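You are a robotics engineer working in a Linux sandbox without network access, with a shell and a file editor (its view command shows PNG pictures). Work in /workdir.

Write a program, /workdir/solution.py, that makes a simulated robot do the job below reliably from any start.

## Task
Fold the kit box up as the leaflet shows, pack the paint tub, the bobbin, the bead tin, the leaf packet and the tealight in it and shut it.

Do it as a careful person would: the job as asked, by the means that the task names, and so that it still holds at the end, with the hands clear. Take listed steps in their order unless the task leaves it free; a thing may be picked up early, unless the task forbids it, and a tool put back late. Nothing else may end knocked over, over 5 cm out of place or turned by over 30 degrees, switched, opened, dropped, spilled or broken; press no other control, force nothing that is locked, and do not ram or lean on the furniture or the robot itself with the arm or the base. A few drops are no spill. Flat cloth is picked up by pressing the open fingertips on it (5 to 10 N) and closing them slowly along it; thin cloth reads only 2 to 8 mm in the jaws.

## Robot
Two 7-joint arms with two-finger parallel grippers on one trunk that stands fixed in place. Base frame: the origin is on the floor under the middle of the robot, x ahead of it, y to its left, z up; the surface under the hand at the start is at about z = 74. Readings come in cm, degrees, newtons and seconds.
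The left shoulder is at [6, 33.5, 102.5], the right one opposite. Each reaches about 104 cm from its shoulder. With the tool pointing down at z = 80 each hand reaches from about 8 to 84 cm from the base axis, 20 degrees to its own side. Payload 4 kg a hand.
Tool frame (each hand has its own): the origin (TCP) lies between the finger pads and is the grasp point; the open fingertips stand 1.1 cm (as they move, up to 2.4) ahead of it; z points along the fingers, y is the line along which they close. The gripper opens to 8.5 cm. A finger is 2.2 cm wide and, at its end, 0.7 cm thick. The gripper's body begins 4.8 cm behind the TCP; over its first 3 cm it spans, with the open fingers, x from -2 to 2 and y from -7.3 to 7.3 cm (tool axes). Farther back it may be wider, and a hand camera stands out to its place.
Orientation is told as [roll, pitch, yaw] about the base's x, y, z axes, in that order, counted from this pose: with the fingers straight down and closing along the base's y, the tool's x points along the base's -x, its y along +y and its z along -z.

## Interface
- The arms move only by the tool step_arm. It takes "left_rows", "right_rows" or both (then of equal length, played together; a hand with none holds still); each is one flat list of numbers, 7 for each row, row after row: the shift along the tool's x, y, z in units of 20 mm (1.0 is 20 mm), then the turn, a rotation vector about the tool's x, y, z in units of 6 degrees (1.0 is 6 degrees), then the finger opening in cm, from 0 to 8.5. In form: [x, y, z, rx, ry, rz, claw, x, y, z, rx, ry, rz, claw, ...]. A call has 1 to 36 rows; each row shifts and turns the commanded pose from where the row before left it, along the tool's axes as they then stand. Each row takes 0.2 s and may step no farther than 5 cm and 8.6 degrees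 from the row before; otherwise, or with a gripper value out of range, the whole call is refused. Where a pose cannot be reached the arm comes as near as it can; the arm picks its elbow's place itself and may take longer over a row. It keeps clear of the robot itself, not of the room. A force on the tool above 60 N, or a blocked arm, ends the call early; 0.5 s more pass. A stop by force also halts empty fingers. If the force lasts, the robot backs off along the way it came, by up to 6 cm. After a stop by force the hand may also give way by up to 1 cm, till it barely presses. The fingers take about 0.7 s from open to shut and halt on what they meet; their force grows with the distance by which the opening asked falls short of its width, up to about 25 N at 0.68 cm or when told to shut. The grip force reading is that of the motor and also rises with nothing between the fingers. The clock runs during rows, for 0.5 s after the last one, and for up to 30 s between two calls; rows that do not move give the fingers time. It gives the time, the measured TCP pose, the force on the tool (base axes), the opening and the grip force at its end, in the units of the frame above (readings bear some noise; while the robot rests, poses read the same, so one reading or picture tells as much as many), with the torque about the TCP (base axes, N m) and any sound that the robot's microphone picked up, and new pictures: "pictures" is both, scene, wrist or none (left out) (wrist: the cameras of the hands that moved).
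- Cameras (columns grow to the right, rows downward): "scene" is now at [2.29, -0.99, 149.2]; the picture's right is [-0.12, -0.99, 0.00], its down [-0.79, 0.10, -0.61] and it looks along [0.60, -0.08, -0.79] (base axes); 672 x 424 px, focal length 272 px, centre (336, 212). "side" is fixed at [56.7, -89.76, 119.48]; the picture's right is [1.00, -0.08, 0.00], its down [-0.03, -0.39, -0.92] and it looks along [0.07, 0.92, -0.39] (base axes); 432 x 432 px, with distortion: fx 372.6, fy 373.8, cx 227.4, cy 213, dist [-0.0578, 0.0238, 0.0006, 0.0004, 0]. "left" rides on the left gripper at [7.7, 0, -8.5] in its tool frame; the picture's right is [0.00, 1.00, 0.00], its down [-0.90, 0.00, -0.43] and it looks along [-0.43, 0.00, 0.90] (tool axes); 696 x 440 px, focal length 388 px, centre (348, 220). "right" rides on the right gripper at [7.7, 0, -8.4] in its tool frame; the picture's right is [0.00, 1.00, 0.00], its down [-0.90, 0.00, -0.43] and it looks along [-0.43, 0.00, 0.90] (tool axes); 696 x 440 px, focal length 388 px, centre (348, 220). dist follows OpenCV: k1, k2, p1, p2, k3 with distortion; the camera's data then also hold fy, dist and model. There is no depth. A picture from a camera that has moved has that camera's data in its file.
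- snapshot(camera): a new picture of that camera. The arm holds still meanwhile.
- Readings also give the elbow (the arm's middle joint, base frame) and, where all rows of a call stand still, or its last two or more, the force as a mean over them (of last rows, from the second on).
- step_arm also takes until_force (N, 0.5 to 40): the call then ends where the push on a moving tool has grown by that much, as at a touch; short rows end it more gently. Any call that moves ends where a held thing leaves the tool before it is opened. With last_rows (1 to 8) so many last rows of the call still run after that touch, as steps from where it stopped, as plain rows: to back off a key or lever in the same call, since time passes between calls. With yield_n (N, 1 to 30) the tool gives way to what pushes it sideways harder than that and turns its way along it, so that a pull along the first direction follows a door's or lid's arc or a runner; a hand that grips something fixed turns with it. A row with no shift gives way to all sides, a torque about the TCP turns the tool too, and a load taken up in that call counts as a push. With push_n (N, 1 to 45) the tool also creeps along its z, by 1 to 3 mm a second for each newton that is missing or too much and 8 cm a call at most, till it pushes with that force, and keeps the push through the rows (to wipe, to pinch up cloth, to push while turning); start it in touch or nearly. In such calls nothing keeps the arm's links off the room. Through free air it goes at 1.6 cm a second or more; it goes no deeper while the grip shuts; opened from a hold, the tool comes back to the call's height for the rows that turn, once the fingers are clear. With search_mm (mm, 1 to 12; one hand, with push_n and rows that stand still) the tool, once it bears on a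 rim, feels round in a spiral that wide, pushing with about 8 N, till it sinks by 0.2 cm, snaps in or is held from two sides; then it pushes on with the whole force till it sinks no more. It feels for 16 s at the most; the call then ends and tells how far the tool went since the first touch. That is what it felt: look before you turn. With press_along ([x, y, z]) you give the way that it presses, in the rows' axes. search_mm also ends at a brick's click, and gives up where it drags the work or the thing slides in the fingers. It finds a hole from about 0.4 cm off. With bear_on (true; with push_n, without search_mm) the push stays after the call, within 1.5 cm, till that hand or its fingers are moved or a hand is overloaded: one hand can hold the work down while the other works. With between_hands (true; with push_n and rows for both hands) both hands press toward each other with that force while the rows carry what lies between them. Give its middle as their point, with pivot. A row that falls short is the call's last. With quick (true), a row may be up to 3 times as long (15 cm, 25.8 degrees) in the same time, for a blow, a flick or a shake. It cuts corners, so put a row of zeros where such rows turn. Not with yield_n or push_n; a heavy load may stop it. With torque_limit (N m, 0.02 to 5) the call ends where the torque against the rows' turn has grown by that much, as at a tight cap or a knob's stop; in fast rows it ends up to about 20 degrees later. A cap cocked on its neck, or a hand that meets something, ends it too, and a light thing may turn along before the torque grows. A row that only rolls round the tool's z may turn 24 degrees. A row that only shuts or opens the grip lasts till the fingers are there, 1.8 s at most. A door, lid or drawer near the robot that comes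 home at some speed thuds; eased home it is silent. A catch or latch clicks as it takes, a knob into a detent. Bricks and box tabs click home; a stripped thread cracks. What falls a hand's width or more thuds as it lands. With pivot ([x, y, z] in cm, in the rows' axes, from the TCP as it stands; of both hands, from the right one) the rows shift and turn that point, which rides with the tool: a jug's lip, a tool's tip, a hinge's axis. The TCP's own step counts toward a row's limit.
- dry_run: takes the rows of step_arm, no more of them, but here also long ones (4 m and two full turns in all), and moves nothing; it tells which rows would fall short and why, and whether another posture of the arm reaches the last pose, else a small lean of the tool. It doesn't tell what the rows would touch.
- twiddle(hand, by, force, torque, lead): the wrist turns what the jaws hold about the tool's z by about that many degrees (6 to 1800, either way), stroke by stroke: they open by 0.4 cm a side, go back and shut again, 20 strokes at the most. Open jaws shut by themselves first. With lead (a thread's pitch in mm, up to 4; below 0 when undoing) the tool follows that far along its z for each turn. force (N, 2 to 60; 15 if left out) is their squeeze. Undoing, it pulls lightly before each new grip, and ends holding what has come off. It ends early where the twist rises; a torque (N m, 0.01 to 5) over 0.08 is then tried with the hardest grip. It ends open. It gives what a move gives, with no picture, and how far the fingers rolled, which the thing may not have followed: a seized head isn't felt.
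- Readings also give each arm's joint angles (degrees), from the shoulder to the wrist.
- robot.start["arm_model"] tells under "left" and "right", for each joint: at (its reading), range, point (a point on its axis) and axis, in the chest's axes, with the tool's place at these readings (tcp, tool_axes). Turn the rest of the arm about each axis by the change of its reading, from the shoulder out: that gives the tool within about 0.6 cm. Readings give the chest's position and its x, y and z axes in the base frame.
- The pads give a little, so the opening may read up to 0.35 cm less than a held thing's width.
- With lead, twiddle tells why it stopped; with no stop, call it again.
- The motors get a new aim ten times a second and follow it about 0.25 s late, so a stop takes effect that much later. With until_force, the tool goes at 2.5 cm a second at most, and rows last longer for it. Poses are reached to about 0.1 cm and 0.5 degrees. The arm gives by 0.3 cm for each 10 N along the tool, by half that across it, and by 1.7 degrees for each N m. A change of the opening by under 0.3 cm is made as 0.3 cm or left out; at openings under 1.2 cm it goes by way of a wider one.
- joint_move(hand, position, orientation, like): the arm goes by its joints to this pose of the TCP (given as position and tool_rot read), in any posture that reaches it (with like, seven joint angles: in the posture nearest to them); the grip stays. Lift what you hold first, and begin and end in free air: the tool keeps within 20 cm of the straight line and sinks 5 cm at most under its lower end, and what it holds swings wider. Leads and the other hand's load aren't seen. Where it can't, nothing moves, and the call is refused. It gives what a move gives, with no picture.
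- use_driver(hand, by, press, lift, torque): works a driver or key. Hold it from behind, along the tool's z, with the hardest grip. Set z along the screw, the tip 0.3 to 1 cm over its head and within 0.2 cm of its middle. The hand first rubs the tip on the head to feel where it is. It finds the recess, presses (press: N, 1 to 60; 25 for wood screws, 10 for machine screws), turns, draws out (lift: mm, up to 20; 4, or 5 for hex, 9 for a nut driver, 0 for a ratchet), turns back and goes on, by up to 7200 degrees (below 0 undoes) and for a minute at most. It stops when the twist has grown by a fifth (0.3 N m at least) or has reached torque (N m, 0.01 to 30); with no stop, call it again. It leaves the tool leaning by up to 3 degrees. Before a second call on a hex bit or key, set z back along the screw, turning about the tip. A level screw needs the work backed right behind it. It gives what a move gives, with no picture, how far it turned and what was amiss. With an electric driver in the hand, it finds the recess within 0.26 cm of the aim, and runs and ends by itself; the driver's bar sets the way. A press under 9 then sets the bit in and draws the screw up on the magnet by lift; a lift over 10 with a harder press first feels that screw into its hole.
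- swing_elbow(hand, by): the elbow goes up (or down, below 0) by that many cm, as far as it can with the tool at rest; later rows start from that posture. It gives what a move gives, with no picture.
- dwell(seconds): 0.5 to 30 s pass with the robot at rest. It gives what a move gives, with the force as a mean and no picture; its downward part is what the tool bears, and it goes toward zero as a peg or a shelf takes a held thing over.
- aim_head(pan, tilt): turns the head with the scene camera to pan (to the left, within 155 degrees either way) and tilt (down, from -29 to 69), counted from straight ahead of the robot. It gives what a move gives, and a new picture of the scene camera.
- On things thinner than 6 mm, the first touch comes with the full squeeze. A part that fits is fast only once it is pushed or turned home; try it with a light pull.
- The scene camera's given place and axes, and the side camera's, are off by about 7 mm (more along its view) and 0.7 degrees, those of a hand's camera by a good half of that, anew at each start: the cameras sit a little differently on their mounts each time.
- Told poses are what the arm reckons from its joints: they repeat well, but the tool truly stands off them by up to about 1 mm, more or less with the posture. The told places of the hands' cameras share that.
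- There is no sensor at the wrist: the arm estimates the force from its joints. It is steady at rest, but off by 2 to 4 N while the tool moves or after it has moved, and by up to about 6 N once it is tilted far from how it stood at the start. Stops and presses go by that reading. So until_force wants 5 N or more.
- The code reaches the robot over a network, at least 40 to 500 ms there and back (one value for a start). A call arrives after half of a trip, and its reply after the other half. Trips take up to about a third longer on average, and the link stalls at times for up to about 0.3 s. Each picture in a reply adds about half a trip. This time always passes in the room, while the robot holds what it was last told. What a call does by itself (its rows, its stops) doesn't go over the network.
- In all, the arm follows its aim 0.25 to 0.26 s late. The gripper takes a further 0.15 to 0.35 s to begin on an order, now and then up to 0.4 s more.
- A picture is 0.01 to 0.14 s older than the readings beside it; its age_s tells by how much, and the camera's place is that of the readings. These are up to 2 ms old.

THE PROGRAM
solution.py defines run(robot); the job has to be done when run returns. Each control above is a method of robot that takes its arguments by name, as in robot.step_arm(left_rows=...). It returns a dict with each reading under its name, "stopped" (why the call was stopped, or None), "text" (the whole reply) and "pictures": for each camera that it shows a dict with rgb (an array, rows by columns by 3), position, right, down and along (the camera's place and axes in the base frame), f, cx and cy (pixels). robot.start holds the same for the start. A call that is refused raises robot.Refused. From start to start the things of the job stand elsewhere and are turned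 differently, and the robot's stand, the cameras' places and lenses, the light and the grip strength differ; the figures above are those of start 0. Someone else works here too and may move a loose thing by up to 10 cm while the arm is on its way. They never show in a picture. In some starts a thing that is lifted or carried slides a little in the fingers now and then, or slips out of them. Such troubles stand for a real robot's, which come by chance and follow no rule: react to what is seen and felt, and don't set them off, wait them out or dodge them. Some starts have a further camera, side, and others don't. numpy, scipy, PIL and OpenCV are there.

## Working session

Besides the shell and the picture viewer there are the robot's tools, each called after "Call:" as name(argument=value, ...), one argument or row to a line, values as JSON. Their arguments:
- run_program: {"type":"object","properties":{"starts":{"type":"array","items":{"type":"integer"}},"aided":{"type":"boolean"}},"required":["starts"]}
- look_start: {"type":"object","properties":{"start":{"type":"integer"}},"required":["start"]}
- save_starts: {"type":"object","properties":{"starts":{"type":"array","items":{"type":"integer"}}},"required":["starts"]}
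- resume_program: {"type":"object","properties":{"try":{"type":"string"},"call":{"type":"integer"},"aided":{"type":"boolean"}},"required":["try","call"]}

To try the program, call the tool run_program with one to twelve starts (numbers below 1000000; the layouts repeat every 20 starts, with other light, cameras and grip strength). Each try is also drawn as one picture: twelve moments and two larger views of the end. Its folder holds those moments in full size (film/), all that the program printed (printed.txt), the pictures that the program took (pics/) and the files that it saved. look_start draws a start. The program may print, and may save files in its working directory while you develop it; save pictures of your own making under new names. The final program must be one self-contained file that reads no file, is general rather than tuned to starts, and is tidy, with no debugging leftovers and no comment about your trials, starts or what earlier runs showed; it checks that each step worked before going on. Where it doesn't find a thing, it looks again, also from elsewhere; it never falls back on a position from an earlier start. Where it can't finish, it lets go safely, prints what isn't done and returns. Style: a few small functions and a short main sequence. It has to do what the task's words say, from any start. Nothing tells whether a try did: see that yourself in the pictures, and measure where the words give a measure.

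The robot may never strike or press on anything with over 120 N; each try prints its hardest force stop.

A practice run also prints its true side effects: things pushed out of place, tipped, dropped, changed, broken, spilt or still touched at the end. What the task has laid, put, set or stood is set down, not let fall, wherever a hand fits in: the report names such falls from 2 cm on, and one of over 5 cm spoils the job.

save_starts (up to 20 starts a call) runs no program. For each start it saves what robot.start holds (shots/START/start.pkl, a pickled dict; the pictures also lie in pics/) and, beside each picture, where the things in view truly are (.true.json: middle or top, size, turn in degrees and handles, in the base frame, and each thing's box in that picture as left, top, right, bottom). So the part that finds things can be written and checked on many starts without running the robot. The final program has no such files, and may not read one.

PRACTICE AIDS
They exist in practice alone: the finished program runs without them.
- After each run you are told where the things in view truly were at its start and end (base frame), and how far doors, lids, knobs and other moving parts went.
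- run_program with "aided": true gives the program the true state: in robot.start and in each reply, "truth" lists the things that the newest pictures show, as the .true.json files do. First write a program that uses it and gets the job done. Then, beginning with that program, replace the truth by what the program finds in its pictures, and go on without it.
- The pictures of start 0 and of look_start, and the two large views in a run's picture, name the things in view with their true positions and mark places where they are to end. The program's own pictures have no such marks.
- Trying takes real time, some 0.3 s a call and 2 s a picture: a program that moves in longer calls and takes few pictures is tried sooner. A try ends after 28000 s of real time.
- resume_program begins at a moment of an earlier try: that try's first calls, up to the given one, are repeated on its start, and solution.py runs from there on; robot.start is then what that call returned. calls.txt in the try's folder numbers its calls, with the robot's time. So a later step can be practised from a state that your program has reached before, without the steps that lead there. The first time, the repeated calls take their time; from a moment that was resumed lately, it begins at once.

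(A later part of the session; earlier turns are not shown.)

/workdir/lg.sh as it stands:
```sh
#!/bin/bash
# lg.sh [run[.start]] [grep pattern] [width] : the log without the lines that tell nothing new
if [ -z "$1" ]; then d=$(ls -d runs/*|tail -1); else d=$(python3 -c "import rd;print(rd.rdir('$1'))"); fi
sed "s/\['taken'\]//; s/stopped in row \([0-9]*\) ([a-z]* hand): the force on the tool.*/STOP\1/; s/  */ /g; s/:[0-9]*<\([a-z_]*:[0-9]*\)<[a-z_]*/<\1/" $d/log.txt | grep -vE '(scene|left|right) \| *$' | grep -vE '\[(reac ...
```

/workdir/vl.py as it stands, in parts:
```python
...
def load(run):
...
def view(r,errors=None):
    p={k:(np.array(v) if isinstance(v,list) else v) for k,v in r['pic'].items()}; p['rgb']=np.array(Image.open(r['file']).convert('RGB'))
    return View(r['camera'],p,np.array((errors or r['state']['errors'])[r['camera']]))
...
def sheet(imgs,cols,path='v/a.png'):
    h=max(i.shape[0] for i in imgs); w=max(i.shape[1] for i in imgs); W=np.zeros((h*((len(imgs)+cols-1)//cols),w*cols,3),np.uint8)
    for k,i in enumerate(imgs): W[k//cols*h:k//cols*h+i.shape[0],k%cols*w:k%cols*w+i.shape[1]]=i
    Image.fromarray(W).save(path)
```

```bash
cd /workdir && cat x/p10.py; cat dev.py; cat mkd.py; ./lg.sh 82.26 | sed -n 1,140p | cut -c1-220
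```

```text
def tip(cell, good, yaw=53):
    hand = cell.left
    s = find_good(cell, good)
    at = lambda z, lean, gap: pose(s.x, s.y, z, yaw, *(lean * unit(yaw)), gap=gap)
    if s.yaw is not None: yaw = s.yaw % 180
    w = s.width
    if good.name == 'leaf packet': yaw, w = (yaw + 90) % 180, 5.6
    hand.reach(at(8, -25, w + 2.2), 11); hand.move(at(s.z + 1.2, -25, w + 2.2), step=1)
    clasp(hand, w, good.frail)
    hand.move(at(6, -25, hand.gap), at(6, 62, hand.gap), step=1.5, twist=5)
    hand.move(at(s.z + good.size[0] / 2 + 0.2, 62, hand.gap), step=0.5, until_force=6)
    hand.grip(w + 2); hand.move(at(12, 62, w + 2), at(14, 0, w + 2))
    cell.call('joint_move', hand='left', position=[45, 10, 100], orientation=[0, 0, 0], like=POSTURE); hand.sync(); hand.yaw = 0

def prepare(cell):
    hand = cell.left; tub = GOODS[0]
    cell.right.park(8, -180, 16)
    spots = {tub: find_good(cell, tub)}
    moved = tub._replace(place=(11, 27, 90)); spots = {moved: spots[tub]}
    yaw, lean = pick(cell, moved, spots, 90, -5)
    s = spots[moved]
    hand.move(holding(s.x, s.y, 7, yaw, 0, hand.gap), holding(11, 33, 7, yaw, 0, hand.gap), holding(11, 33, 0.9, yaw, 0, hand.gap), step=1.5)
    hand.grip(5); hand.move(shifted(hand.aim(), z=9))
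    for k in (4, 2, 3, 0):
        try: tip(cell, GOODS[k], 53 if k else 75)
        except Trouble as e:
            log('PREP', e); hand.grip(8); a = hand.aim(); hand.move(pose(a[0] - 5, a[1], 14, a[3], gap=8))
    cell.look('scene')
    log('TRUTH', [(n, cell.box.local(t['centre']).round(1).tolist(), t['tilt'], t['yaw']) for n, t in cell.robot.T.items() if n in [g.name for g in GOODS]])

_fg = find_good
def find_good(cell, good):
    s = _fg(cell, good); t = cell.robot.T[good.name]
    log('FOUND', good.name, fmt(s[:4]), s[4:], 'true', fmt(cell.box.local(t['centre'])), t['tilt'], t['yaw']); return s
TEST = [prepare, pack_goods, shut_box]


# ================================================================ development wrapper
import json, sys
SHORT = {'left side': 'LS', 'right side': 'RS', 'left front ear': 'LFE', 'right front ear': 'RFE', 'left back ear': 'LBE',
         'right back ear': 'RBE', 'front wall': 'FW', 'wall top': 'WT', 'inner wall': 'IW', 'back wall': 'BW', 'lid': 'LID',
         'left lid wing': 'LW', 'right lid wing': 'RW', 'lid flap': 'FL'}


def log(*a):
    with open('log.txt', 'a') as f:
        print(*a, file=f)


def fmt(v, n=2):
    return ','.join(f'{c:.{n}f}' for c in v)


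class Spy:
    def __init__(s, robot):
        s.r, s.start, s.Refused, s.n, s.cell, s.ang, s.T = robot, robot.start, robot.Refused, CONF.get('call', 0), None, {}, {}
        s.lastbox, s.held = '', {}

    def __getattr__(s, name):
        def call(**k):
            if name == 'step_arm' and CONF.get('pics'):
                f = sys._getframe(1)
                while f and f.f_code.co_name not in CONF['pics']: f = f.f_back
                if f: k['pictures'] = 'both'
            try:
                o = getattr(s.r, name)(**k)
            except s.r.Refused as e:
                log('REFUSED', name, e); raise
            s.n += 1
            s.note(name, k, o)
            return o
        return call

    def note(s, name, k, o):
        f, chain = sys._getframe(2), []
        while f:
            if f.f_code.co_name not in ('call', 'move', '<listcomp>', 'run', '<module>', '__enter__', '__exit__', 'look', '<genexpr>') and f.f_code.co_filename == log.__code__.co_filename:
                chain.append(f'{f.f_code.co_name}:{f.f_lineno}' if not chain or len(chain) < 2 else f.f_code.co_name)
            f = f.f_back
        t = o.get('truth', [])
        t = t if isinstance(t, list) else t['things']
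        s.T.update({q['name']: q for q in t})
        d = {SHORT[q['name'][8:]]: q['now'] for q in t if 'now' in q}
        ch = [n for n in SHORT.values() if n in d and abs(d[n] - s.ang.get(n, 0)) > CONF.get("eps", 0.9)]
        s.ang.update({n: d[n] for n in ch})
        box, b, h, h2 = s.cell.box, '', '', ''
        for q in t:
            if q['name'] == 'kit box':
                b = f"box({fmt(box.local(q['centre'])[:2])}) y{q['yaw'] + 90 - box.yaw:.1f}" + (f" tilt{q['tilt']}" if q['tilt'] else '')
        if b == s.lastbox: b = ''
        elif b: s.lastbox = b
        for hand in (s.cell.left, s.cell.right):
            if hand.name + '_rows' in k:
                R = Rotation.from_euler('xyz', o[hand.name + '_tool_rot'], degrees=True).as_matrix() @ DOWN
                p, g = np.array(o[hand.name + '_position']), o[hand.name + '_grip_width']
                h += f" {hand.name[0].upper()}({fmt(box.local(p + R[:, 2] * tip_length(g)))})"
                if np.linalg.norm(p - hand.tcp) > 0.25: h += f" e({fmt(p - hand.tcp, 1)})"
                h += f" F({fmt(o[hand.name + '_contact_force'], 0)})" + (f" g{g}" if g > 0.01 else '') + (f" f{o[hand.name + '_finger_force']:.1f}" if g > 0.3 and o[hand.name + '_finger_force'] > 0.25 else '')
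                if CONF.get('joints'): h += f" J({fmt(o[hand.name + '_joint angles'], 0)})"
            elif name == 'step_arm':
                F = o[hand.name + '_contact_force']
                if np.linalg.norm(F) > 8 or s.held.get(hand.name): h2 = f" o({fmt(F, 0)})"
                s.held[hand.name] = np.linalg.norm(F) > 8
        h += h2
        ex = [l[:160] for l in o['text'].split('\n') if l and not l.startswith(('t:', 'left_', 'right_', 'chest', 'head', 'truth', 'right joints', 'left joints', 'stopped'))]
        log(f"#{s.n} {o.get('t', 0):.0f}s [{'<'.join(chain[:3])}]{h or ' ' + k.get('camera', name)} | {' '.join(f'{n}={d[n]:.0f}' for n in ch)} {b} {(o.get('stopped') or '')[:60]} {ex or ''}")
        if 'camera' in k and CONF.get('dump'):
            pic = o['pictures'][k['camera']]
            meta = {key: np.asarray(v).tolist() for key, v in pic.items() if key != 'rgb'}
            with open('views.jsonl', 'a') as f:
                print(json.dumps(dict(call=s.n, camera=k['camera'], chain=chain, pic=meta, truth=t, state=state_of(s.cell))), file=f)


def state_of(cell):
    b = cell.box
    extra = {k: v for k, v in vars(cell).items() if isinstance(v, (int, float, str))}
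    return dict(box=[float(v) for v in (b.x, b.y, b.yaw, b.table)], rims=sorted(cell.rims), extra=extra,
                errors={k: v.tolist() for k, v in cell.errors.items()},
                hands=[[float(h.yaw), float(h.gap)] for h in (cell.left, cell.right)])


def mark(cell, name):
    with open('state.jsonl', 'a') as f:
        print(json.dumps(dict(step=name, call=cell.robot.n, **state_of(cell))), file=f)
    log(f'==== {name} (after call {cell.robot.n})', ' '.join(f'{k}={v:.0f}' for k, v in cell.robot.ang.items() if abs(v) > 0.5))


def run(robot):
    spy = Spy(robot)
    cell = spy.cell = Cell(spy)
    steps = STEPS
    if 'state' in CONF:
        st = CONF['state']
        cell.box, cell.rims = Box(*st['box']), {tuple(r) for r in st['rims']}
        cell.errors = {k: np.array(v) for k, v in st['errors'].items()}
        vars(cell).update(st['extra'])
        for h, (yaw, gap) in zip((cell.left, cell.right), st['hands']):
            h.yaw, h.gap = yaw, gap
        steps = steps[[f.__name__ for f in steps].index(st['step']):]
    if 'TEST' in globals():
        steps = TEST
    for step in steps:
        mark(cell, step.__name__)
        if step.__name__ == CONF.get('until'):
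            return
        try:
            step(cell)
        except (Trouble, robot.Refused) as trouble:
            log('TROUBLE', trouble); print('TROUBLE', step.__name__, trouble)
            spy.snapshot(camera='scene')
            let_go(cell)
            mark(cell, 'trouble')
            return
    mark(cell, 'done')


def _noting(name):
    inner = getattr(Cell, name)
    def wrap(self, *a, **k):
        out = inner(self, *a, **k)
        log('SEEN', name, getattr(a[1], 'func', a[1]).__qualname__, out)
        return out
    setattr(Cell, name, wrap)


_noting('edge_angle')
#!/usr/bin/env python3
"""mkd.py [from=RUN[.START]:STEP|CALL] [until=STEP] [test=FILE] [dump=0] [pics=f,g] -> solution.py = sol.py + dev.py (+ test file defining TEST)"""
import sys, json, glob, rd
a = dict(x.split('=') for x in sys.argv[1:]); conf = dict(dump=int(a.get('dump', 1)))
if 'pics' in a: conf['pics'] = a['pics'].split(',')
if 'eps' in a: conf['eps'] = float(a['eps'])
if 'joints' in a: conf['joints'] = 1
if 'until' in a: conf['until'] = a['until']
if 'from' in a:
    run, step = a['from'].split(':'); d = rd.rdir(run)
    marks = list(map(json.loads, open(d + '/state.jsonl')))
    if step.isdigit():
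        n = int(step)
        c = [dict(v['state'], call=v['call']) for v in map(json.loads, open(d + '/views.jsonl'))] + marks
        st = dict(max((s for s in c if s['call'] <= n), key=lambda s: s['call']), call=n, step=[m for m in marks if m['call'] <= n][-1]['step'])
    else:
        st = [s for s in marks if s['step'] == step][0]
    conf.update(state=st, call=st['call']); print('resume', d.split('/')[1], 'call', st['call'])
src = open('sol.py').read() + open('dev.py').read() + (open(a['test']).read() if 'test' in a else '') + f'\nCONF = {conf!r}\n'
open('solution.py', 'w').write(src); compile(src, 'solution.py', 'exec')
==== prepare (after call 318) 
#319 755s [reach<park:217] R(7.95,-18.96,15.93) F(-1,2,2) | LS=89 RS=89 LBE=89 RBE=88 WT=81 IW=98 LW=89 RW=90 box(0.17,-0.04) y-0.0 
FOUND paint tub 0.20,-0.88,6.31,0.25 (None, 3.6, 3.0) true -1.23,6.16,1.80 0 -94.0
#321 760s [reach<pick:911] L(-0.88,6.29,8.14) F(1,2,1) g6.51 | FW=90 BW=35 
#323 763s [pick:920<prepare:1198] L(-1.14,6.22,3.89) F(0,4,2) g5.85 | 
#324 765s [touch<pick:921] L(-1.10,6.26,1.01) F(-0,2,3) g5.85 | 
#325 766s [grip<clasp:900] L(-1.16,6.29,0.54) F(1,2,2) g3.55 f17.4 | 
#326 773s [prepare:1200] L(10.89,33.06,1.37) F(1,2,2) g3.55 f17.3 | LID=-1 FL=57 
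#327 775s [grip:197<prepare:1201] L(10.90,33.06,1.57) F(1,2,2) g5.03 | 
#328 776s [prepare:1201] L(10.90,33.07,10.54) F(0,2,1) g5.03 | 
FOUND tealight 0.02,-4.52,25.75,0.90 (None, 3.8, 3.0) true -4.52,25.76,2.40 0 -94.0
#332 785s [reach<tip:1186] L(-4.47,25.66,8.02) F(-0,2,2) g6.04 | LFE=90 
#333 787s [tip:1186<prepare:1203] L(-4.53,25.82,2.04) F(-0,0,2) g6.04 | 
#334 789s [grip<clasp:900] L(-4.45,25.94,1.68) F(-0,0,1) g3.74 f0.3 | 
#335 790s [grip<clasp:903] L(-4.47,25.91,1.76) F(-0,0,1) g4.37 | 
#336 791s [grip<clasp:900] L(-4.45,25.94,1.68) F(-0,1,1) g3.74 | 
#337 793s [grip<clasp:903] L(-4.47,25.91,1.76) F(-0,0,2) g4.37 | 
#338 794s [grip<clasp:900] L(-4.45,25.94,1.68) F(-0,1,2) g3.74 | 
#339 796s [grip<clasp:903] L(-4.47,25.91,1.76) F(-0,1,1) g4.37 | 
#340 797s [grip<clasp:900] L(-4.46,25.94,1.68) F(-0,1,2) g3.74 | 
#341 798s [grip<clasp:903] L(-4.47,25.91,1.76) F(-0,1,1) g4.37 | 
#342 800s [grip<clasp:900] L(-4.46,25.94,1.68) F(-0,1,2) g3.74 | 
#343 801s [grip<clasp:903] L(-4.47,25.91,1.76) F(-0,1,2) g4.37 | 
#344 803s [grip<clasp:900] L(-4.45,25.94,1.68) F(-0,0,2) g3.74 f1.6 | 
#345 808s [tip:1188<prepare:1203] L(-4.53,25.75,6.05) F(-0,1,0) g3.74 f1.9 | 
#346 810s [tip:1189<prepare:1203] L(-4.59,25.78,2.99) F(1,2,1) g3.74 f1.5 | 
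#347 812s [grip<tip:1190] L(-4.40,26.03,3.16) F(1,2,1) g5.85 | 
#348 816s [tip:1190<prepare:1203] L(-4.52,25.76,14.03) F(2,3,1) g5.85 | 
#349 819s [tip:1191<prepare:1203] joint_move | 
FOUND bead tin 0.02,3.28,30.86,0.90 (None, 4.6, 2.2) true 3.29,30.75,2.00 0 -94.0
#352 826s [tip:1186<prepare:1203] L(3.39,30.87,2.14) F(0,2,-0) g6.83 | 
#353 827s [grip<clasp:900] L(3.51,31.03,1.73) F(-0,2,-0) g4.6 f19.0 | 
#354 832s [tip:1188<prepare:1203] L(3.35,30.87,5.93) F(-0,3,1) g4.6 f18.4 | 
#355 834s [tip:1189<prepare:1203] L(3.30,30.95,3.36) F(0,4,-0) g4.6 f18.9 | 
#356 836s [grip<tip:1190] L(3.53,31.27,3.58) F(0,4,0) g6.67 | 
#357 839s [tip:1190<prepare:1203] L(3.28,30.90,13.97) F(-0,1,2) g6.67 | 
#358 843s [tip:1191<prepare:1203] joint_move | 
FOUND leaf packet 0.04,-3.84,36.24,0.90 (267, 3.6, 2.0) true -3.91,36.26,1.90 0 -94.0
#361 852s [tip:1186<prepare:1203] L(-3.79,36.32,2.05) F(0,2,1) g7.88 | 
#362 854s [grip<clasp:900] L(-4.05,36.34,1.52) F(0,1,1) g5.62 f1.4 | 
#363 861s [tip:1188<prepare:1203] L(-3.90,36.21,6.02) F(-2,4,0) g5.62 f0.8 | 
#364 863s [tip:1189<prepare:1203] L(-3.81,36.20,2.85) F(-2,2,1) g5.62 f0.3 | 
#365 865s [grip<tip:1190] L(-4.29,36.22,3.12) F(-2,2,1) g7.6 | 
#366 870s [tip:1190<prepare:1203] L(-3.93,36.22,14.02) F(1,2,1) g7.6 | 
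#367 881s [tip:1191<prepare:1203] joint_move | 
FOUND paint tub 0.04,10.73,33.05,0.90 (None, 3.6, 3.0) true 10.89,32.95,2.40 0 -95.0
#370 888s [tip:1186<prepare:1203] L(10.73,33.14,2.02) F(0,2,2) g5.81 | 
#371 890s [grip<clasp:900] L(10.78,33.30,1.77) F(1,2,2) g3.55 f17.1 | 
#372 894s [tip:1188<prepare:1203] L(10.70,33.16,5.99) F(-0,3,1) g3.55 f17.3 | 
#373 897s [tip:1189<prepare:1203] L(10.76,32.99,2.78) F(-0,3,1) g3.55 f17.6 | 
#374 898s [grip<tip:1190] L(10.84,33.26,2.96) F(-0,3,1) g5.66 | 
#375 902s [tip:1190<prepare:1203] L(10.71,33.08,14.05) F(0,2,1) g5.66 | 
#376 906s [tip:1191<prepare:1203] joint_move | 
TRUTH [('paint tub', [11.1, 34.0, 2.7], 88, -25.0), ('bobbin', [4.9, 12.0, 2.0], 90, -90.0), ('bead tin', [3.0, 31.9, 3.2], 87, -49.0), ('leaf packet', [-4.3, 36.3, 2.7],
==== pack_goods (after call 377) LS=89 RS=89 LBE=89 RBE=88 WT=81 IW=98 LW=89 RW=90 FW=90 BW=35 LID=-1 FL=57 LFE=90
FOUND paint tub 0.16,10.83,33.70,0.90 (162, 3.0, 3.6) true 11.09,33.95,2.70 88 -25.0
FOUND bobbin 0.24,4.90,11.92,0.00 (84, 2.4, 4.0) true 4.88,11.95,2.00 90 -90.0
FOUND bead tin 0.10,2.95,31.78,0.90 (144, 2.2, 4.6) true 2.99,31.85,3.20 87 -49.0
FOUND leaf packet 0.13,-4.27,36.10,0.90 (87, 2.0, 3.6) true -4.31,36.26,2.70 90 -93.0
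FOUND tealight 0.11,-4.74,26.88,0.90 (144, 3.0, 3.8) true -4.71,26.96,2.80 91 -31.0
#388 922s [pick:920<pack_goods:947] L(11.37,33.86,4.70) F(1,2,1) g5.85 | 
#389 924s [touch<pick:921] L(11.31,33.84,1.62) F(0,1,2) g5.85 | 
#390 926s [grip<clasp:900] L(11.32,33.82,1.25) F(0,1,2) g3.35 | 
#391 928s [grip<clasp:903] L(11.32,33.82,1.34) F(0,1,2) g4.17 | 
#392 930s [pack_goods:950] L(11.34,33.79,11.07) F(2,2,1) g4.17 | 
FOUND paint tub 0.17,11.44,35.78,0.90 (348, 3.0, 3.6) true 11.09,33.95,2.70 88 -25.0
#396 934s [pick:920<pack_goods:947] L(11.36,33.91,4.63) F(-0,3,1) g5.85 | 
#397 936s [touch<pick:921] L(11.44,33.87,1.62) F(-0,2,1) g5.85 | 
#398 938s [grip<clasp:900] L(11.45,33.87,1.25) F(-0,2,1) g3.35 | 
#399 939s [grip<clasp:903] L(11.45,33.87,1.34) F(0,2,1) g4.17 | 
#400 941s [pack_goods:950] L(11.41,33.84,11.02) F(-1,3,1) g4.17 | 
FOUND paint tub 0.18,11.46,35.77,0.90 (345, 3.0, 3.6) true 10.99,33.95,2.70 88 -27.0
#404 946s [pick:920<pack_goods:947] L(11.37,33.89,4.66) F(1,2,2) g5.85 | 
#405 948s [touch<pick:921] L(11.34,33.93,1.59) F(0,2,2) g5.85 | 
#406 950s [grip<clasp:900] L(11.37,33.92,1.25) F(-1,1,1) g3.35 | 
#407 951s [grip<clasp:903] L(11.37,33.92,1.35) F(-1,1,1) g4.17 | 
#408 953s [pack_goods:950] L(11.39,33.87,10.98) F(1,1,2) g4.17 | 
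FOUND paint tub 0.18,11.45,35.79,0.90 (345, 3.0, 3.6) true 10.99,33.95,2.70 88 -27.0
#412 962s [pick:920<pack_goods:947] L(10.95,34.96,4.65) F(-0,3,3) g5.85 | 
#413 964s [touch<pick:921] L(10.91,34.96,1.65) F(1,0,2) g5.85 | 
#414 966s [grip<clasp:900] L(10.91,34.99,1.26) F(1,1,1) g3.35 f0.5 | 
#415 967s [grip<clasp:903] L(10.91,35.00,1.36) F(1,1,1) g4.17 | 
#416 970s [pack_goods:950] L(10.91,34.92,11.04) F(0,1,1) g4.17 | 
FOUND paint tub 0.19,11.08,36.73,0.90 (357, 3.0, 3.6) true 11.09,34.75,2.70 88 -12.0
#420 977s [pick:920<pack_goods:947] L(4.83,11.85,5.45) F(-0,2,0) g4.64 | 
#421 980s [touch<pick:921] L(4.87,11.80,1.22) F(0,2,2) g4.64 | 
#422 982s [grip<clasp:900] L(4.89,11.68,1.01) F(-0,2,2) g2.42 f17.5 | 
#423 983s [carry:930<pack_goods:949] L(4.78,11.95,7.39) F(-0,2,1) g2.42 f18.0 | 
#424 988s [carry:930<pack_goods:949] L(3.37,11.81,7.28) F(-0,2,1) g2.42 f18.1 | 
#425 990s [carry:930<pack_goods:949] L(3.35,-2.65,7.31) F(-2,2,1) g2.42 f17.8 | 
#426 994s [touch<carry:933] L(3.37,-2.75,1.67) e(0.1,-0.1,0.5) F(-2,2,2) g2.42 f18.2 | STOP13
#427 996s [grip<carry:934] L(3.35,-2.67,1.68) F(-2,2,1) g3.0 | 
#428 998s [pack_goods:950] L(3.32,-2.69,11.02) F(0,2,1) g3.0 | 
FOUND bobbin 0.15,3.16,-2.63,0.25 (0, 2.4, 4.0) true 3.17,-2.65,2.30 90 0.0
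#432 1005s [pick:920<pack_goods:947] L(3.11,31.76,6.42) F(-0,3,2) g4.41 | 
#433 1008s [touch<pick:921] L(2.99,31.73,1.73) F(1,2,1) g4.41 | 
#434 1009s [grip<clasp:900] L(3.01,31.71,1.48) F(1,2,1) g2.18 f17.3 | 
#435 1011s [carry:930<pack_goods:949] L(3.02,31.73,7.03) F(-0,2,1) g2.18 f16.7 | 
#436 1013s [carry:930<pack_goods:949] L(3.07,17.02,6.73) F(2,1,0) g2.18 f17.6 | 
#437 1015s [carry:930<pack_goods:949] L(3.03,3.64,6.96) F(-0,2,2) g2.18 f17.8 | 
#438 1019s [touch<carry:933] L(2.94,3.76,0.90) F(-2,3,2) g2.18 f17.3 | 
#439 1021s [grip<carry:934] L(2.96,3.75,0.85) F(-1,2,1) g2.81 | 
#440 1023s [pack_goods:950] L(2.93,3.78,11.03) F(-1,2,-0) g2.81 | 
FOUND bead tin 0.18,2.66,3.57,0.25 (183, 2.2, 4.6) true 2.77,3.65,2.60 87 -17.0
#444 1030s [pick:920<pack_goods:947] L(-4.29,36.34,5.37) F(0,2,2) g4.21 | 
#445 1032s [touch<pick:921] L(-4.27,36.38,1.87) F(-0,2,1) g4.21 | 
#446 1034s [grip<clasp:900] L(-4.26,36.41,1.68) F(0,2,1) g1.99 f2.0 | 
#447 1035s [carry:930<pack_goods:949] L(-4.26,36.39,6.96) F(0,2,1) g1.99 f2.0 | 
#448 1039s [carry:930<pack_goods:949] L(-1.78,17.04,6.82) F(-0,2,1) g1.99 f2.5 | 
#449 1042s [carry:930<pack_goods:949] L(-1.89,-0.06,6.78) F(0,2,2) g1.99 f2.3 | 
#450 1045s [touch<carry:933] L(-1.92,-0.08,1.05) e(-0.0,-0.1,0.3) F(-1,3,3) g1.99 f2.5 | 
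#451 1046s [grip<carry:934] L(-1.92,-0.03,0.81) F(-0,2,1) g2.57 | 
#452 1049s [pack_goods:950] L(-2.05,-0.10,11.01) F(-0,2,0) g2.57 | 
FOUND leaf packet 0.23,-2.22,-0.07,0.25 (177, 2.0, 3.6) true -2.13,-0.04,2.10 90 -180.0
#456 1055s [pick:920<pack_goods:947] L(-5.36,25.86,5.89) F(-0,2,1) g5.15 | 
#457 1057s [touch<pick:921] L(-5.33,26.09,2.03) F(-1,3,1) g5.15 | 
#458 1059s [grip<clasp:900] L(-5.24,26.02,1.81) F(-1,4,2) g3.04 f3.9 | 
#459 1060s [carry:930<pack_goods:949] L(-5.33,26.11,7.24) F(-0,2,1) g3.04 f3.7 | 
#460 1063s [carry:930<pack_goods:949] L(-0.61,17.08,7.20) F(0,2,1) g3.04 f3.4 | 
#461 1066s [carry:930<pack_goods:949] L(-0.73,-6.05,6.99) F(-0,2,-0) g3.04 f3.6 | 
#462 1070s [touch<carry:933] L(-0.68,-6.16,1.21) F(-1,2,1) g3.04 f3.9 | 
#463 1071s [grip<carry:934] L(-0.66,-6.11,1.17) F(-0,2,0) g3.59 | 
#464 1073s [pack_goods:950] L(-0.73,-6.09,11.03) F(-1,2,1) g3.59 | 
#465 0s [find_good<find_good:1211] left | RFE=90 
FOUND tealight 0.13,-1.76,-6.08,0.25 (270, 3.0, 3.8) true -0.63,-6.04,2.20 91 -86.0
FOUND paint tub 0.25,10.74,32.13,0.90 (174, 3.0, 3.6) true 11.09,34.75,2.70 88 -12.0
FOUND bobbin 0.19,3.20,-2.60,0.25 (0, 2.4, 4.0) true 3.27,-2.45,2.30 90 -1.0
FOUND bead tin 0.12,2.77,3.47,0.25 (180, 2.2, 4.6) true 2.77,3.65,2.60 87 -17.0
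FOUND leaf packet 0.16,-2.13,-0.14,0.25 (0, 2.0, 3.6) true -2.13,-0.04,2.10 90 -180.0
FOUND tealight 0.12,-1.71,-6.07,0.25 (270, 3.0, 3.8) true -0.63,-6.04,2.20 91 -86.0
#480 1100s [pick:920<pack_goods:947] L(11.12,32.26,5.33) F(1,2,1) g5.23 | 
#481 1101s [touch<pick:921] L(11.14,32.18,4.40) e(-0.0,-0.1,2.7) F(-1,1,2) g5.23 f0.5 | STOP5
#482 1103s [pack_goods:950] L(11.15,32.28,10.96) F(-1,3,2) g5.23 | 
FOUND paint tub 0.14,10.96,36.75,0.90 (3, 3.0, 3.6) true 11.09,34.75,2.70 88 -12.0
#486 1113s [pick:920<pack_goods:947] L(10.73,35.65,4.65) F(0,2,1) g5.85 | 
#487 1115s [touch<pick:921] L(10.61,35.60,1.64) F(-0,2,1) g5.85 | 
#488 1116s [grip<clasp:900] L(10.59,35.61,1.22) F(-0,2,2) g3.31 | 
#489 1118s [grip<clasp:903] L(10.59,35.61,1.32) F(-0,2,2) g4.13 | 
#490 1120s [pack_goods:950] L(10.66,35.64,11.02) F(-0,1,1) g4.17 | 
FOUND paint tub 0.19,11.11,37.31,0.90 (357, 3.0, 3.6) true 11.09,35.45,2.70 88 -12.0
```

```bash
cd /workdir && cat x/v11.py; cat vl.py; python3 x/v11.py 82.26 2>&1 | cut -c1-220 | head -80
```

```text
import sys,pickle; sys.path.insert(0,'.')
from vl import *
from collections import Counter
C=Counter(); bins=[.1,.15,.2,.25,.35,.6]; E={}
for run in sys.argv[1:]:
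    T={}
    for r in load(run):
        T.update({t['name']:t for t in r['truth']})
        if r['camera']!='left' or not any(c.startswith(('find_good','carry','sight','pack','pick')) for c in r['chain']): continue
        c=cell_of(r); v=view(r); near=r['chain'][0].startswith(('carry','pick'))
        for g in GOODS:
            t=c.box.local(T[g.name]['centre']); S=list(sightings(c,g,v)); tilt=T[g.name].get('tilt',0)
            if not S: continue
            s=min(S); e=np.hypot(s.x-t[0],s.y-t[1]); right=(s.height!=g.height)==(60<tilt<120)
            k='BAD' if e>1.5 else 'rough' if e>.6 else 'ok' if right else 'stance'
            C[g.name,k,np.searchsorted(bins,s.doubt)]+=1
            tip=c.box.local(v.position)
            if near and np.hypot(*(tip[:2]-t[:2]))<9 and not in_box(*t[:2]) and s.doubt<.25: E.setdefault(g.name,[]).append(e)
            if s.doubt<.25 and k!='ok' or tilt>20: print(run,r['call'],g.name,tilt,np.round(s[:4],2),s[4:],t.round(1),T[g.name]['yaw'])
for g in GOODS: print(f'{g.name:11s}',*[k+' '+' '.join(f'{C[g.name,k,i]:3d}' for i in range(6))+' |' for k in('ok','stance','rough','BAD')],np.round(np.percentile(E.get(g.name,[0]),[50,90,100]),2))
import json,glob,numpy as np,cv2
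from PIL import Image
import sol
from sol import *
np.set_printoptions(precision=2,suppress=True,linewidth=200)
def load(run):
    d=__import__('rd').rdir(run); out=[]
    rec=[json.loads(l) for l in open(d+'/views.jsonl')]
    fs=sorted(f for f in glob.glob(d+'/pics/*.png'))
    metas=[]
    for f in fs:
        try: metas.append((f,json.load(open(f[:-4]+'.json'))))
        except Exception: pass
    used=set()
    for r in rec:
        c=[f for f,m in metas if f.endswith(r['camera']+'.png') and f not in used and '/000_' not in f and np.allclose(m['position'],r['pic']['position'],atol=0.02) and abs(m.get('age_s',0)-r['pic']['age_s'])<1e-6]
        if not c: continue
        used.add(c[0]); r['file']=c[0]; out.append(r)
    return out
def view(r,errors=None):
    p={k:(np.array(v) if isinstance(v,list) else v) for k,v in r['pic'].items()}; p['rgb']=np.array(Image.open(r['file']).convert('RGB'))
    return View(r['camera'],p,np.array((errors or r['state']['errors'])[r['camera']]))
def tbox(r,table=74.0):
    q=[t for t in r['truth'] if t['name']=='kit box']
    return Box(q[0]['centre'][0],q[0]['centre'][1],q[0]['yaw']+90,table) if q else None
class FakeRobot:
    def __init__(s):
        import pickle; s.start=pickle.load(open('shots/9/start.pkl','rb'))
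def cell_of(r):
    c=Cell(FakeRobot()); st=r['state']; c.box=Box(*st['box']); c.rims={tuple(x) for x in st['rims']}; c.errors={k:np.array(v) for k,v in st['errors'].items()}; vars(c).update(st['extra']); return c
def ortho(v,box,z,xr=(-20,32),yr=(-17,17),s=20):
    X,Y=np.meshgrid(np.arange(xr[0],xr[1],1/s),np.arange(yr[1],yr[0],-1/s))
    return v.sample(v.rgb,box.world(np.dstack([X,Y,np.full_like(X,z)])),0)
def sheet(imgs,cols,path='v/a.png'):
    h=max(i.shape[0] for i in imgs); w=max(i.shape[1] for i in imgs); W=np.zeros((h*((len(imgs)+cols-1)//cols),w*cols,3),np.uint8)
    for k,i in enumerate(imgs): W[k//cols*h:k//cols*h+i.shape[0],k%cols*w:k%cols*w+i.shape[1]]=i
    Image.fromarray(W).save(path)
82.26 320 bobbin 90 [ 0.25  4.85 11.76  0.  ] (270, 2.4, 4.0) [ 4.9 12.   2. ] -90.0
82.26 322 bobbin 90 [  0.53 -17.12  15.95   0.  ] (None, 4.0, 2.4) [ 4.9 12.   2. ] -90.0
82.26 329 bobbin 90 [ 0.47  4.02 30.55  0.9 ] (None, 4.0, 2.4) [ 4.9 12.   2. ] -90.0
82.26 331 bobbin 90 [ 0.25  4.87 11.91  0.  ] (84, 2.4, 4.0) [ 4.9 12.   2. ] -90.0
82.26 350 bobbin 90 [ 0.31  4.96 11.9   0.  ] (84, 2.4, 4.0) [ 4.9 12.   2. ] -90.0
82.26 350 tealight 91 [ 0.1  -5.37 26.06  0.9 ] (324, 3.0, 3.8) [-4.7 27.   2.8] -31.0
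82.26 359 bobbin 90 [ 0.29  4.95 11.93  0.  ] (84, 2.4, 4.0) [ 4.9 12.   2. ] -90.0
82.26 359 bead tin 87 [ 0.12  3.86 33.05  0.9 ] (324, 2.2, 4.6) [ 3.  31.9  3.2] -49.0
82.26 359 tealight 91 [ 0.1  -5.37 26.07  0.9 ] (324, 3.0, 3.8) [-4.7 27.   2.8] -31.0
82.26 368 bobbin 90 [ 0.31  4.95 11.92  0.  ] (81, 2.4, 4.0) [ 4.9 12.   2. ] -90.0
82.26 368 bead tin 87 [ 0.12  3.86 33.06  0.9 ] (324, 2.2, 4.6) [ 3.  31.9  3.2] -49.0
82.26 368 leaf packet 90 [ 0.12 -4.23 36.18  0.9 ] (87, 2.0, 3.6) [-4.3 36.3  2.7] -93.0
82.26 368 tealight 91 [ 0.11 -5.36 26.06  0.9 ] (324, 3.0, 3.8) [-4.7 27.   2.8] -31.0
82.26 379 paint tub 88 [ 0.16 10.83 33.7   0.9 ] (162, 3.0, 3.6) [11.1 34.   2.7] -25.0
82.26 379 bobbin 90 [ 0.29  4.97 11.95  0.  ] (87, 2.4, 4.0) [ 4.9 12.   2. ] -90.0
82.26 379 bead tin 87 [ 0.12  3.89 33.04  0.9 ] (321, 2.2, 4.6) [ 3.  31.9  3.2] -49.0
82.26 379 leaf packet 90 [ 0.12 -4.24 36.19  0.9 ] (87, 2.0, 3.6) [-4.3 36.3  2.7] -93.0
82.26 379 tealight 91 [ 0.11 -5.37 26.08  0.9 ] (324, 3.0, 3.8) [-4.7 27.   2.8] -31.0
82.26 380 paint tub 88 [ 0.16 10.82 33.69  0.9 ] (162, 3.0, 3.6) [11.1 34.   2.7] -25.0
82.26 380 bobbin 90 [ 0.31  4.99 11.91  0.  ] (87, 2.4, 4.0) [ 4.9 12.   2. ] -90.0
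82.26 380 bead tin 87 [ 0.12  3.86 33.06  0.9 ] (324, 2.2, 4.6) [ 3.  31.9  3.2] -49.0
82.26 380 leaf packet 90 [ 0.12 -4.23 36.19  0.9 ] (87, 2.0, 3.6) [-4.3 36.3  2.7] -93.0
82.26 380 tealight 91 [ 0.1  -5.36 26.08  0.9 ] (324, 3.0, 3.8) [-4.7 27.   2.8] -31.0
82.26 382 paint tub 88 [ 0.22 10.23 31.35  0.9 ] (165, 3.0, 3.6) [11.1 34.   2.7] -25.0
82.26 382 bobbin 90 [ 0.24  4.9  11.92  0.  ] (84, 2.4, 4.0) [ 4.9 12.   2. ] -90.0
82.26 382 bead tin 87 [ 0.1   2.95 31.78  0.9 ] (144, 2.2, 4.6) [ 3.  31.9  3.2] -49.0
82.26 382 leaf packet 90 [ 0.13 -4.27 36.1   0.9 ] (87, 2.0, 3.6) [-4.3 36.3  2.7] -93.0
82.26 382 tealight 91 [ 0.12 -4.72 26.9   0.9 ] (144, 3.0, 3.8) [-4.7 27.   2.8] -31.0
82.26 383 paint tub 88 [ 0.22 10.17 31.35  0.9 ] (162, 3.0, 3.6) [11.1 34.   2.7] -25.0
82.26 383 bobbin 90 [ 0.21  4.89 11.94  0.  ] (87, 2.4, 4.0) [ 4.9 12.   2. ] -90.0
82.26 383 bead tin 87 [ 0.1   2.95 31.78  0.9 ] (144, 2.2, 4.6) [ 3.  31.9  3.2] -49.0
82.26 383 leaf packet 90 [ 0.12 -4.27 36.1   0.9 ] (87, 2.0, 3.6) [-4.3 36.3  2.7] -93.0
82.26 383 tealight 91 [ 0.1  -4.74 26.88  0.9 ] (144, 3.0, 3.8) [-4.7 27.   2.8] -31.0
82.26 384 paint tub 88 [ 0.22 10.16 31.35  0.9 ] (162, 3.0, 3.6) [11.1 34.   2.7] -25.0
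82.26 384 bobbin 90 [ 0.24  4.9  11.91  0.  ] (84, 2.4, 4.0) [ 4.9 12.   2. ] -90.0
82.26 384 bead tin 87 [ 0.1   2.95 31.77  0.9 ] (144, 2.2, 4.6) [ 3.  31.9  3.2] -49.0
82.26 384 leaf packet 90 [ 0.13 -4.27 36.1   0.9 ] (87, 2.0, 3.6) [-4.3 36.3  2.7] -93.0
82.26 384 tealight 91 [ 0.12 -4.74 26.9   0.9 ] (144, 3.0, 3.8) [-4.7 27.   2.8] -31.0
82.26 385 paint tub 88 [ 0.22 10.17 31.35  0.9 ] (162, 3.0, 3.6) [11.1 34.   2.7] -25.0
82.26 385 bobbin 90 [ 0.24  4.87 11.9   0.  ] (84, 2.4, 4.0) [ 4.9 12.   2. ] -90.0
82.26 385 bead tin 87 [ 0.1   2.96 31.78  0.9 ] (144, 2.2, 4.6) [ 3.  31.9  3.2] -49.0
82.26 385 leaf packet 90 [ 0.12 -4.28 36.1   0.9 ] (87, 2.0, 3.6) [-4.3 36.3  2.7] -93.0
82.26 385 tealight 91 [ 0.11 -4.74 26.88  0.9 ] (144, 3.0, 3.8) [-4.7 27.   2.8] -31.0
82.26 387 paint tub 88 [ 0.17 11.46 35.8   0.9 ] (348, 3.0, 3.6) [11.1 34.   2.7] -25.0
82.26 387 bead tin 87 [ 0.13  2.96 31.8   0.9 ] (144, 2.2, 4.6) [ 3.  31.9  3.2] -49.0
82.26 393 paint tub 88 [ 0.17 11.44 35.78  0.9 ] (348, 3.0, 3.6) [11.1 34.   2.7] -25.0
82.26 393 bead tin 87 [ 0.21  3.06 31.96  0.9 ] (156, 2.2, 4.6) [ 3.  31.9  3.2] -49.0
82.26 395 paint tub 88 [ 0.21 10.96 33.58  0.9 ] (165, 3.0, 3.6) [11.1 34.   2.7] -25.0
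82.26 395 bead tin 87 [ 0.23  3.08 31.94  0.9 ] (159, 2.2, 4.6) [ 3.  31.9  3.2] -49.0
82.26 401 paint tub 88 [ 0.18 11.46 35.77  0.9 ] (345, 3.0, 3.6) [11.  34.   2.7] -27.0
82.26 401 bead tin 87 [ 0.21  3.13 31.98  0.9 ] (159, 2.2, 4.6) [ 3.  31.9  3.2] -49.0
82.26 403 paint tub 88 [ 0.24 11.37 33.89  0.9 ] (None, 3.6, 3.0) [11.  34.   2.7] -27.0
82.26 403 bead tin 87 [ 0.26  3.11 32.07  0.9 ] (165, 2.2, 4.6) [ 3.  31.9  3.2] -49.0
82.26 409 paint tub 88 [ 0.18 11.45 35.79  0.9 ] (345, 3.0, 3.6) [11.  34.   2.7] -27.0
82.26 409 bead tin 87 [ 0.21  3.08 32.    0.9 ] (159, 2.2, 4.6) [ 3.  31.9  3.2] -49.0
82.26 411 paint tub 88 [ 0.2  10.85 33.65  0.9 ] (165, 3.0, 3.6) [11.  34.   2.7] -27.0
82.26 417 paint tub 88 [ 0.19 11.08 36.73  0.9 ] (357, 3.0, 3.6) [11.1 34.8  2.7] -12.0
82.26 419 bobbin 90 [ 0.13  4.83 11.86  0.  ] (270, 2.4, 4.0) [ 4.9 12.   2. ] -90.0
82.26 429 bobbin 90 [ 0.15  3.16 -2.63  0.25] (0, 2.4, 4.0) [ 3.2 -2.6  2.3] 0.0
82.26 431 paint tub 88 [ 0.16 10.98 36.88  0.9 ] (0, 3.0, 3.6) [11.1 34.8  2.7] -12.0
82.26 431 bobbin 90 [ 0.58 10.96 34.18  0.9 ] (None, 4.0, 2.4) [ 3.2 -2.6  2.3] 0.0
82.26 431 bead tin 87 [ 0.09  3.01 31.73  0.9 ] (144, 2.2, 4.6) [ 3.  31.9  3.2] -49.0
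82.26 431 tealight 91 [ 0.17 -5.18 25.88  0.9 ] (333, 3.0, 3.8) [-4.7 27.   2.8] -31.0
82.26 441 bobbin 90 [ 0.14  3.13 -2.65  0.25] (0, 2.4, 4.0) [ 3.2 -2.6  2.3] 0.0
82.26 441 bead tin 87 [0.18 2.66 3.57 0.25] (183, 2.2, 4.6) [2.8 3.7 2.6] -17.0
82.26 443 leaf packet 90 [ 0.12 -4.26 36.39  0.9 ] (267, 2.0, 3.6) [-4.3 36.3  2.7] -93.0
82.26 453 bobbin 90 [ 0.12  3.1  -2.63  0.25] (0, 2.4, 4.0) [ 3.2 -2.6  2.3] 0.0
82.26 453 bead tin 87 [0.12 2.69 3.57 0.25] (180, 2.2, 4.6) [2.8 3.7 2.6] -17.0
82.26 453 leaf packet 90 [ 0.23 -2.22 -0.07  0.25] (177, 2.0, 3.6) [-2.1 -0.   2.1] -180.0
82.26 455 bobbin 90 [ 0.57 -2.73 22.4   0.9 ] (None, 4.0, 2.4) [ 3.2 -2.6  2.3] 0.0
82.26 455 tealight 91 [ 0.1  -5.36 26.01  0.9 ] (324, 3.0, 3.8) [-4.7 27.   2.8] -31.0
82.26 465 leaf packet 90 [ 0.44 -1.77 -0.04  0.25] (357, 2.0, 3.6) [-2.1 -0.   2.1] -180.0
82.26 465 tealight 91 [ 0.13 -1.76 -6.08  0.25] (270, 3.0, 3.8) [-0.6 -6.   2.2] -86.0
82.26 467 bobbin 90 [ 0.14  3.2  -2.53  0.25] (0, 2.4, 4.0) [ 3.3 -2.4  2.3] -1.0
82.26 467 bead tin 87 [0.1  2.78 3.59 0.25] (180, 2.2, 4.6) [2.8 3.7 2.6] -17.0
82.26 467 leaf packet 90 [ 0.12 -2.11 -0.08  0.25] (0, 2.0, 3.6) [-2.1 -0.   2.1] -180.0
82.26 467 tealight 91 [ 0.1  -0.6  -6.03  0.25] (90, 3.0, 3.8) [-0.6 -6.   2.2] -86.0
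82.26 469 paint tub 88 [ 0.25 10.74 32.13  0.9 ] (174, 3.0, 3.6) [11.1 34.8  2.7] -12.0
82.26 469 bobbin 90 [ 0.34  3.15 -2.66  0.25] (3, 2.4, 4.0) [ 3.3 -2.4  2.3] -1.0
82.26 469 bead tin 87 [0.13 2.78 3.52 0.25] (180, 2.2, 4.6) [2.8 3.7 2.6] -17.0
```

```bash
cd /workdir && cat > x/v12.py <<'E'
import sys; sys.path.insert(0,'.')
from vl import *
R={r['call']:r for r in load(sys.argv[1])}
sheet([view(R[int(c)]).rgb for c in sys.argv[2:]],2)
E
python3 x/v12.py 82.26 379 387 393 403
```

```text
(no output)
```

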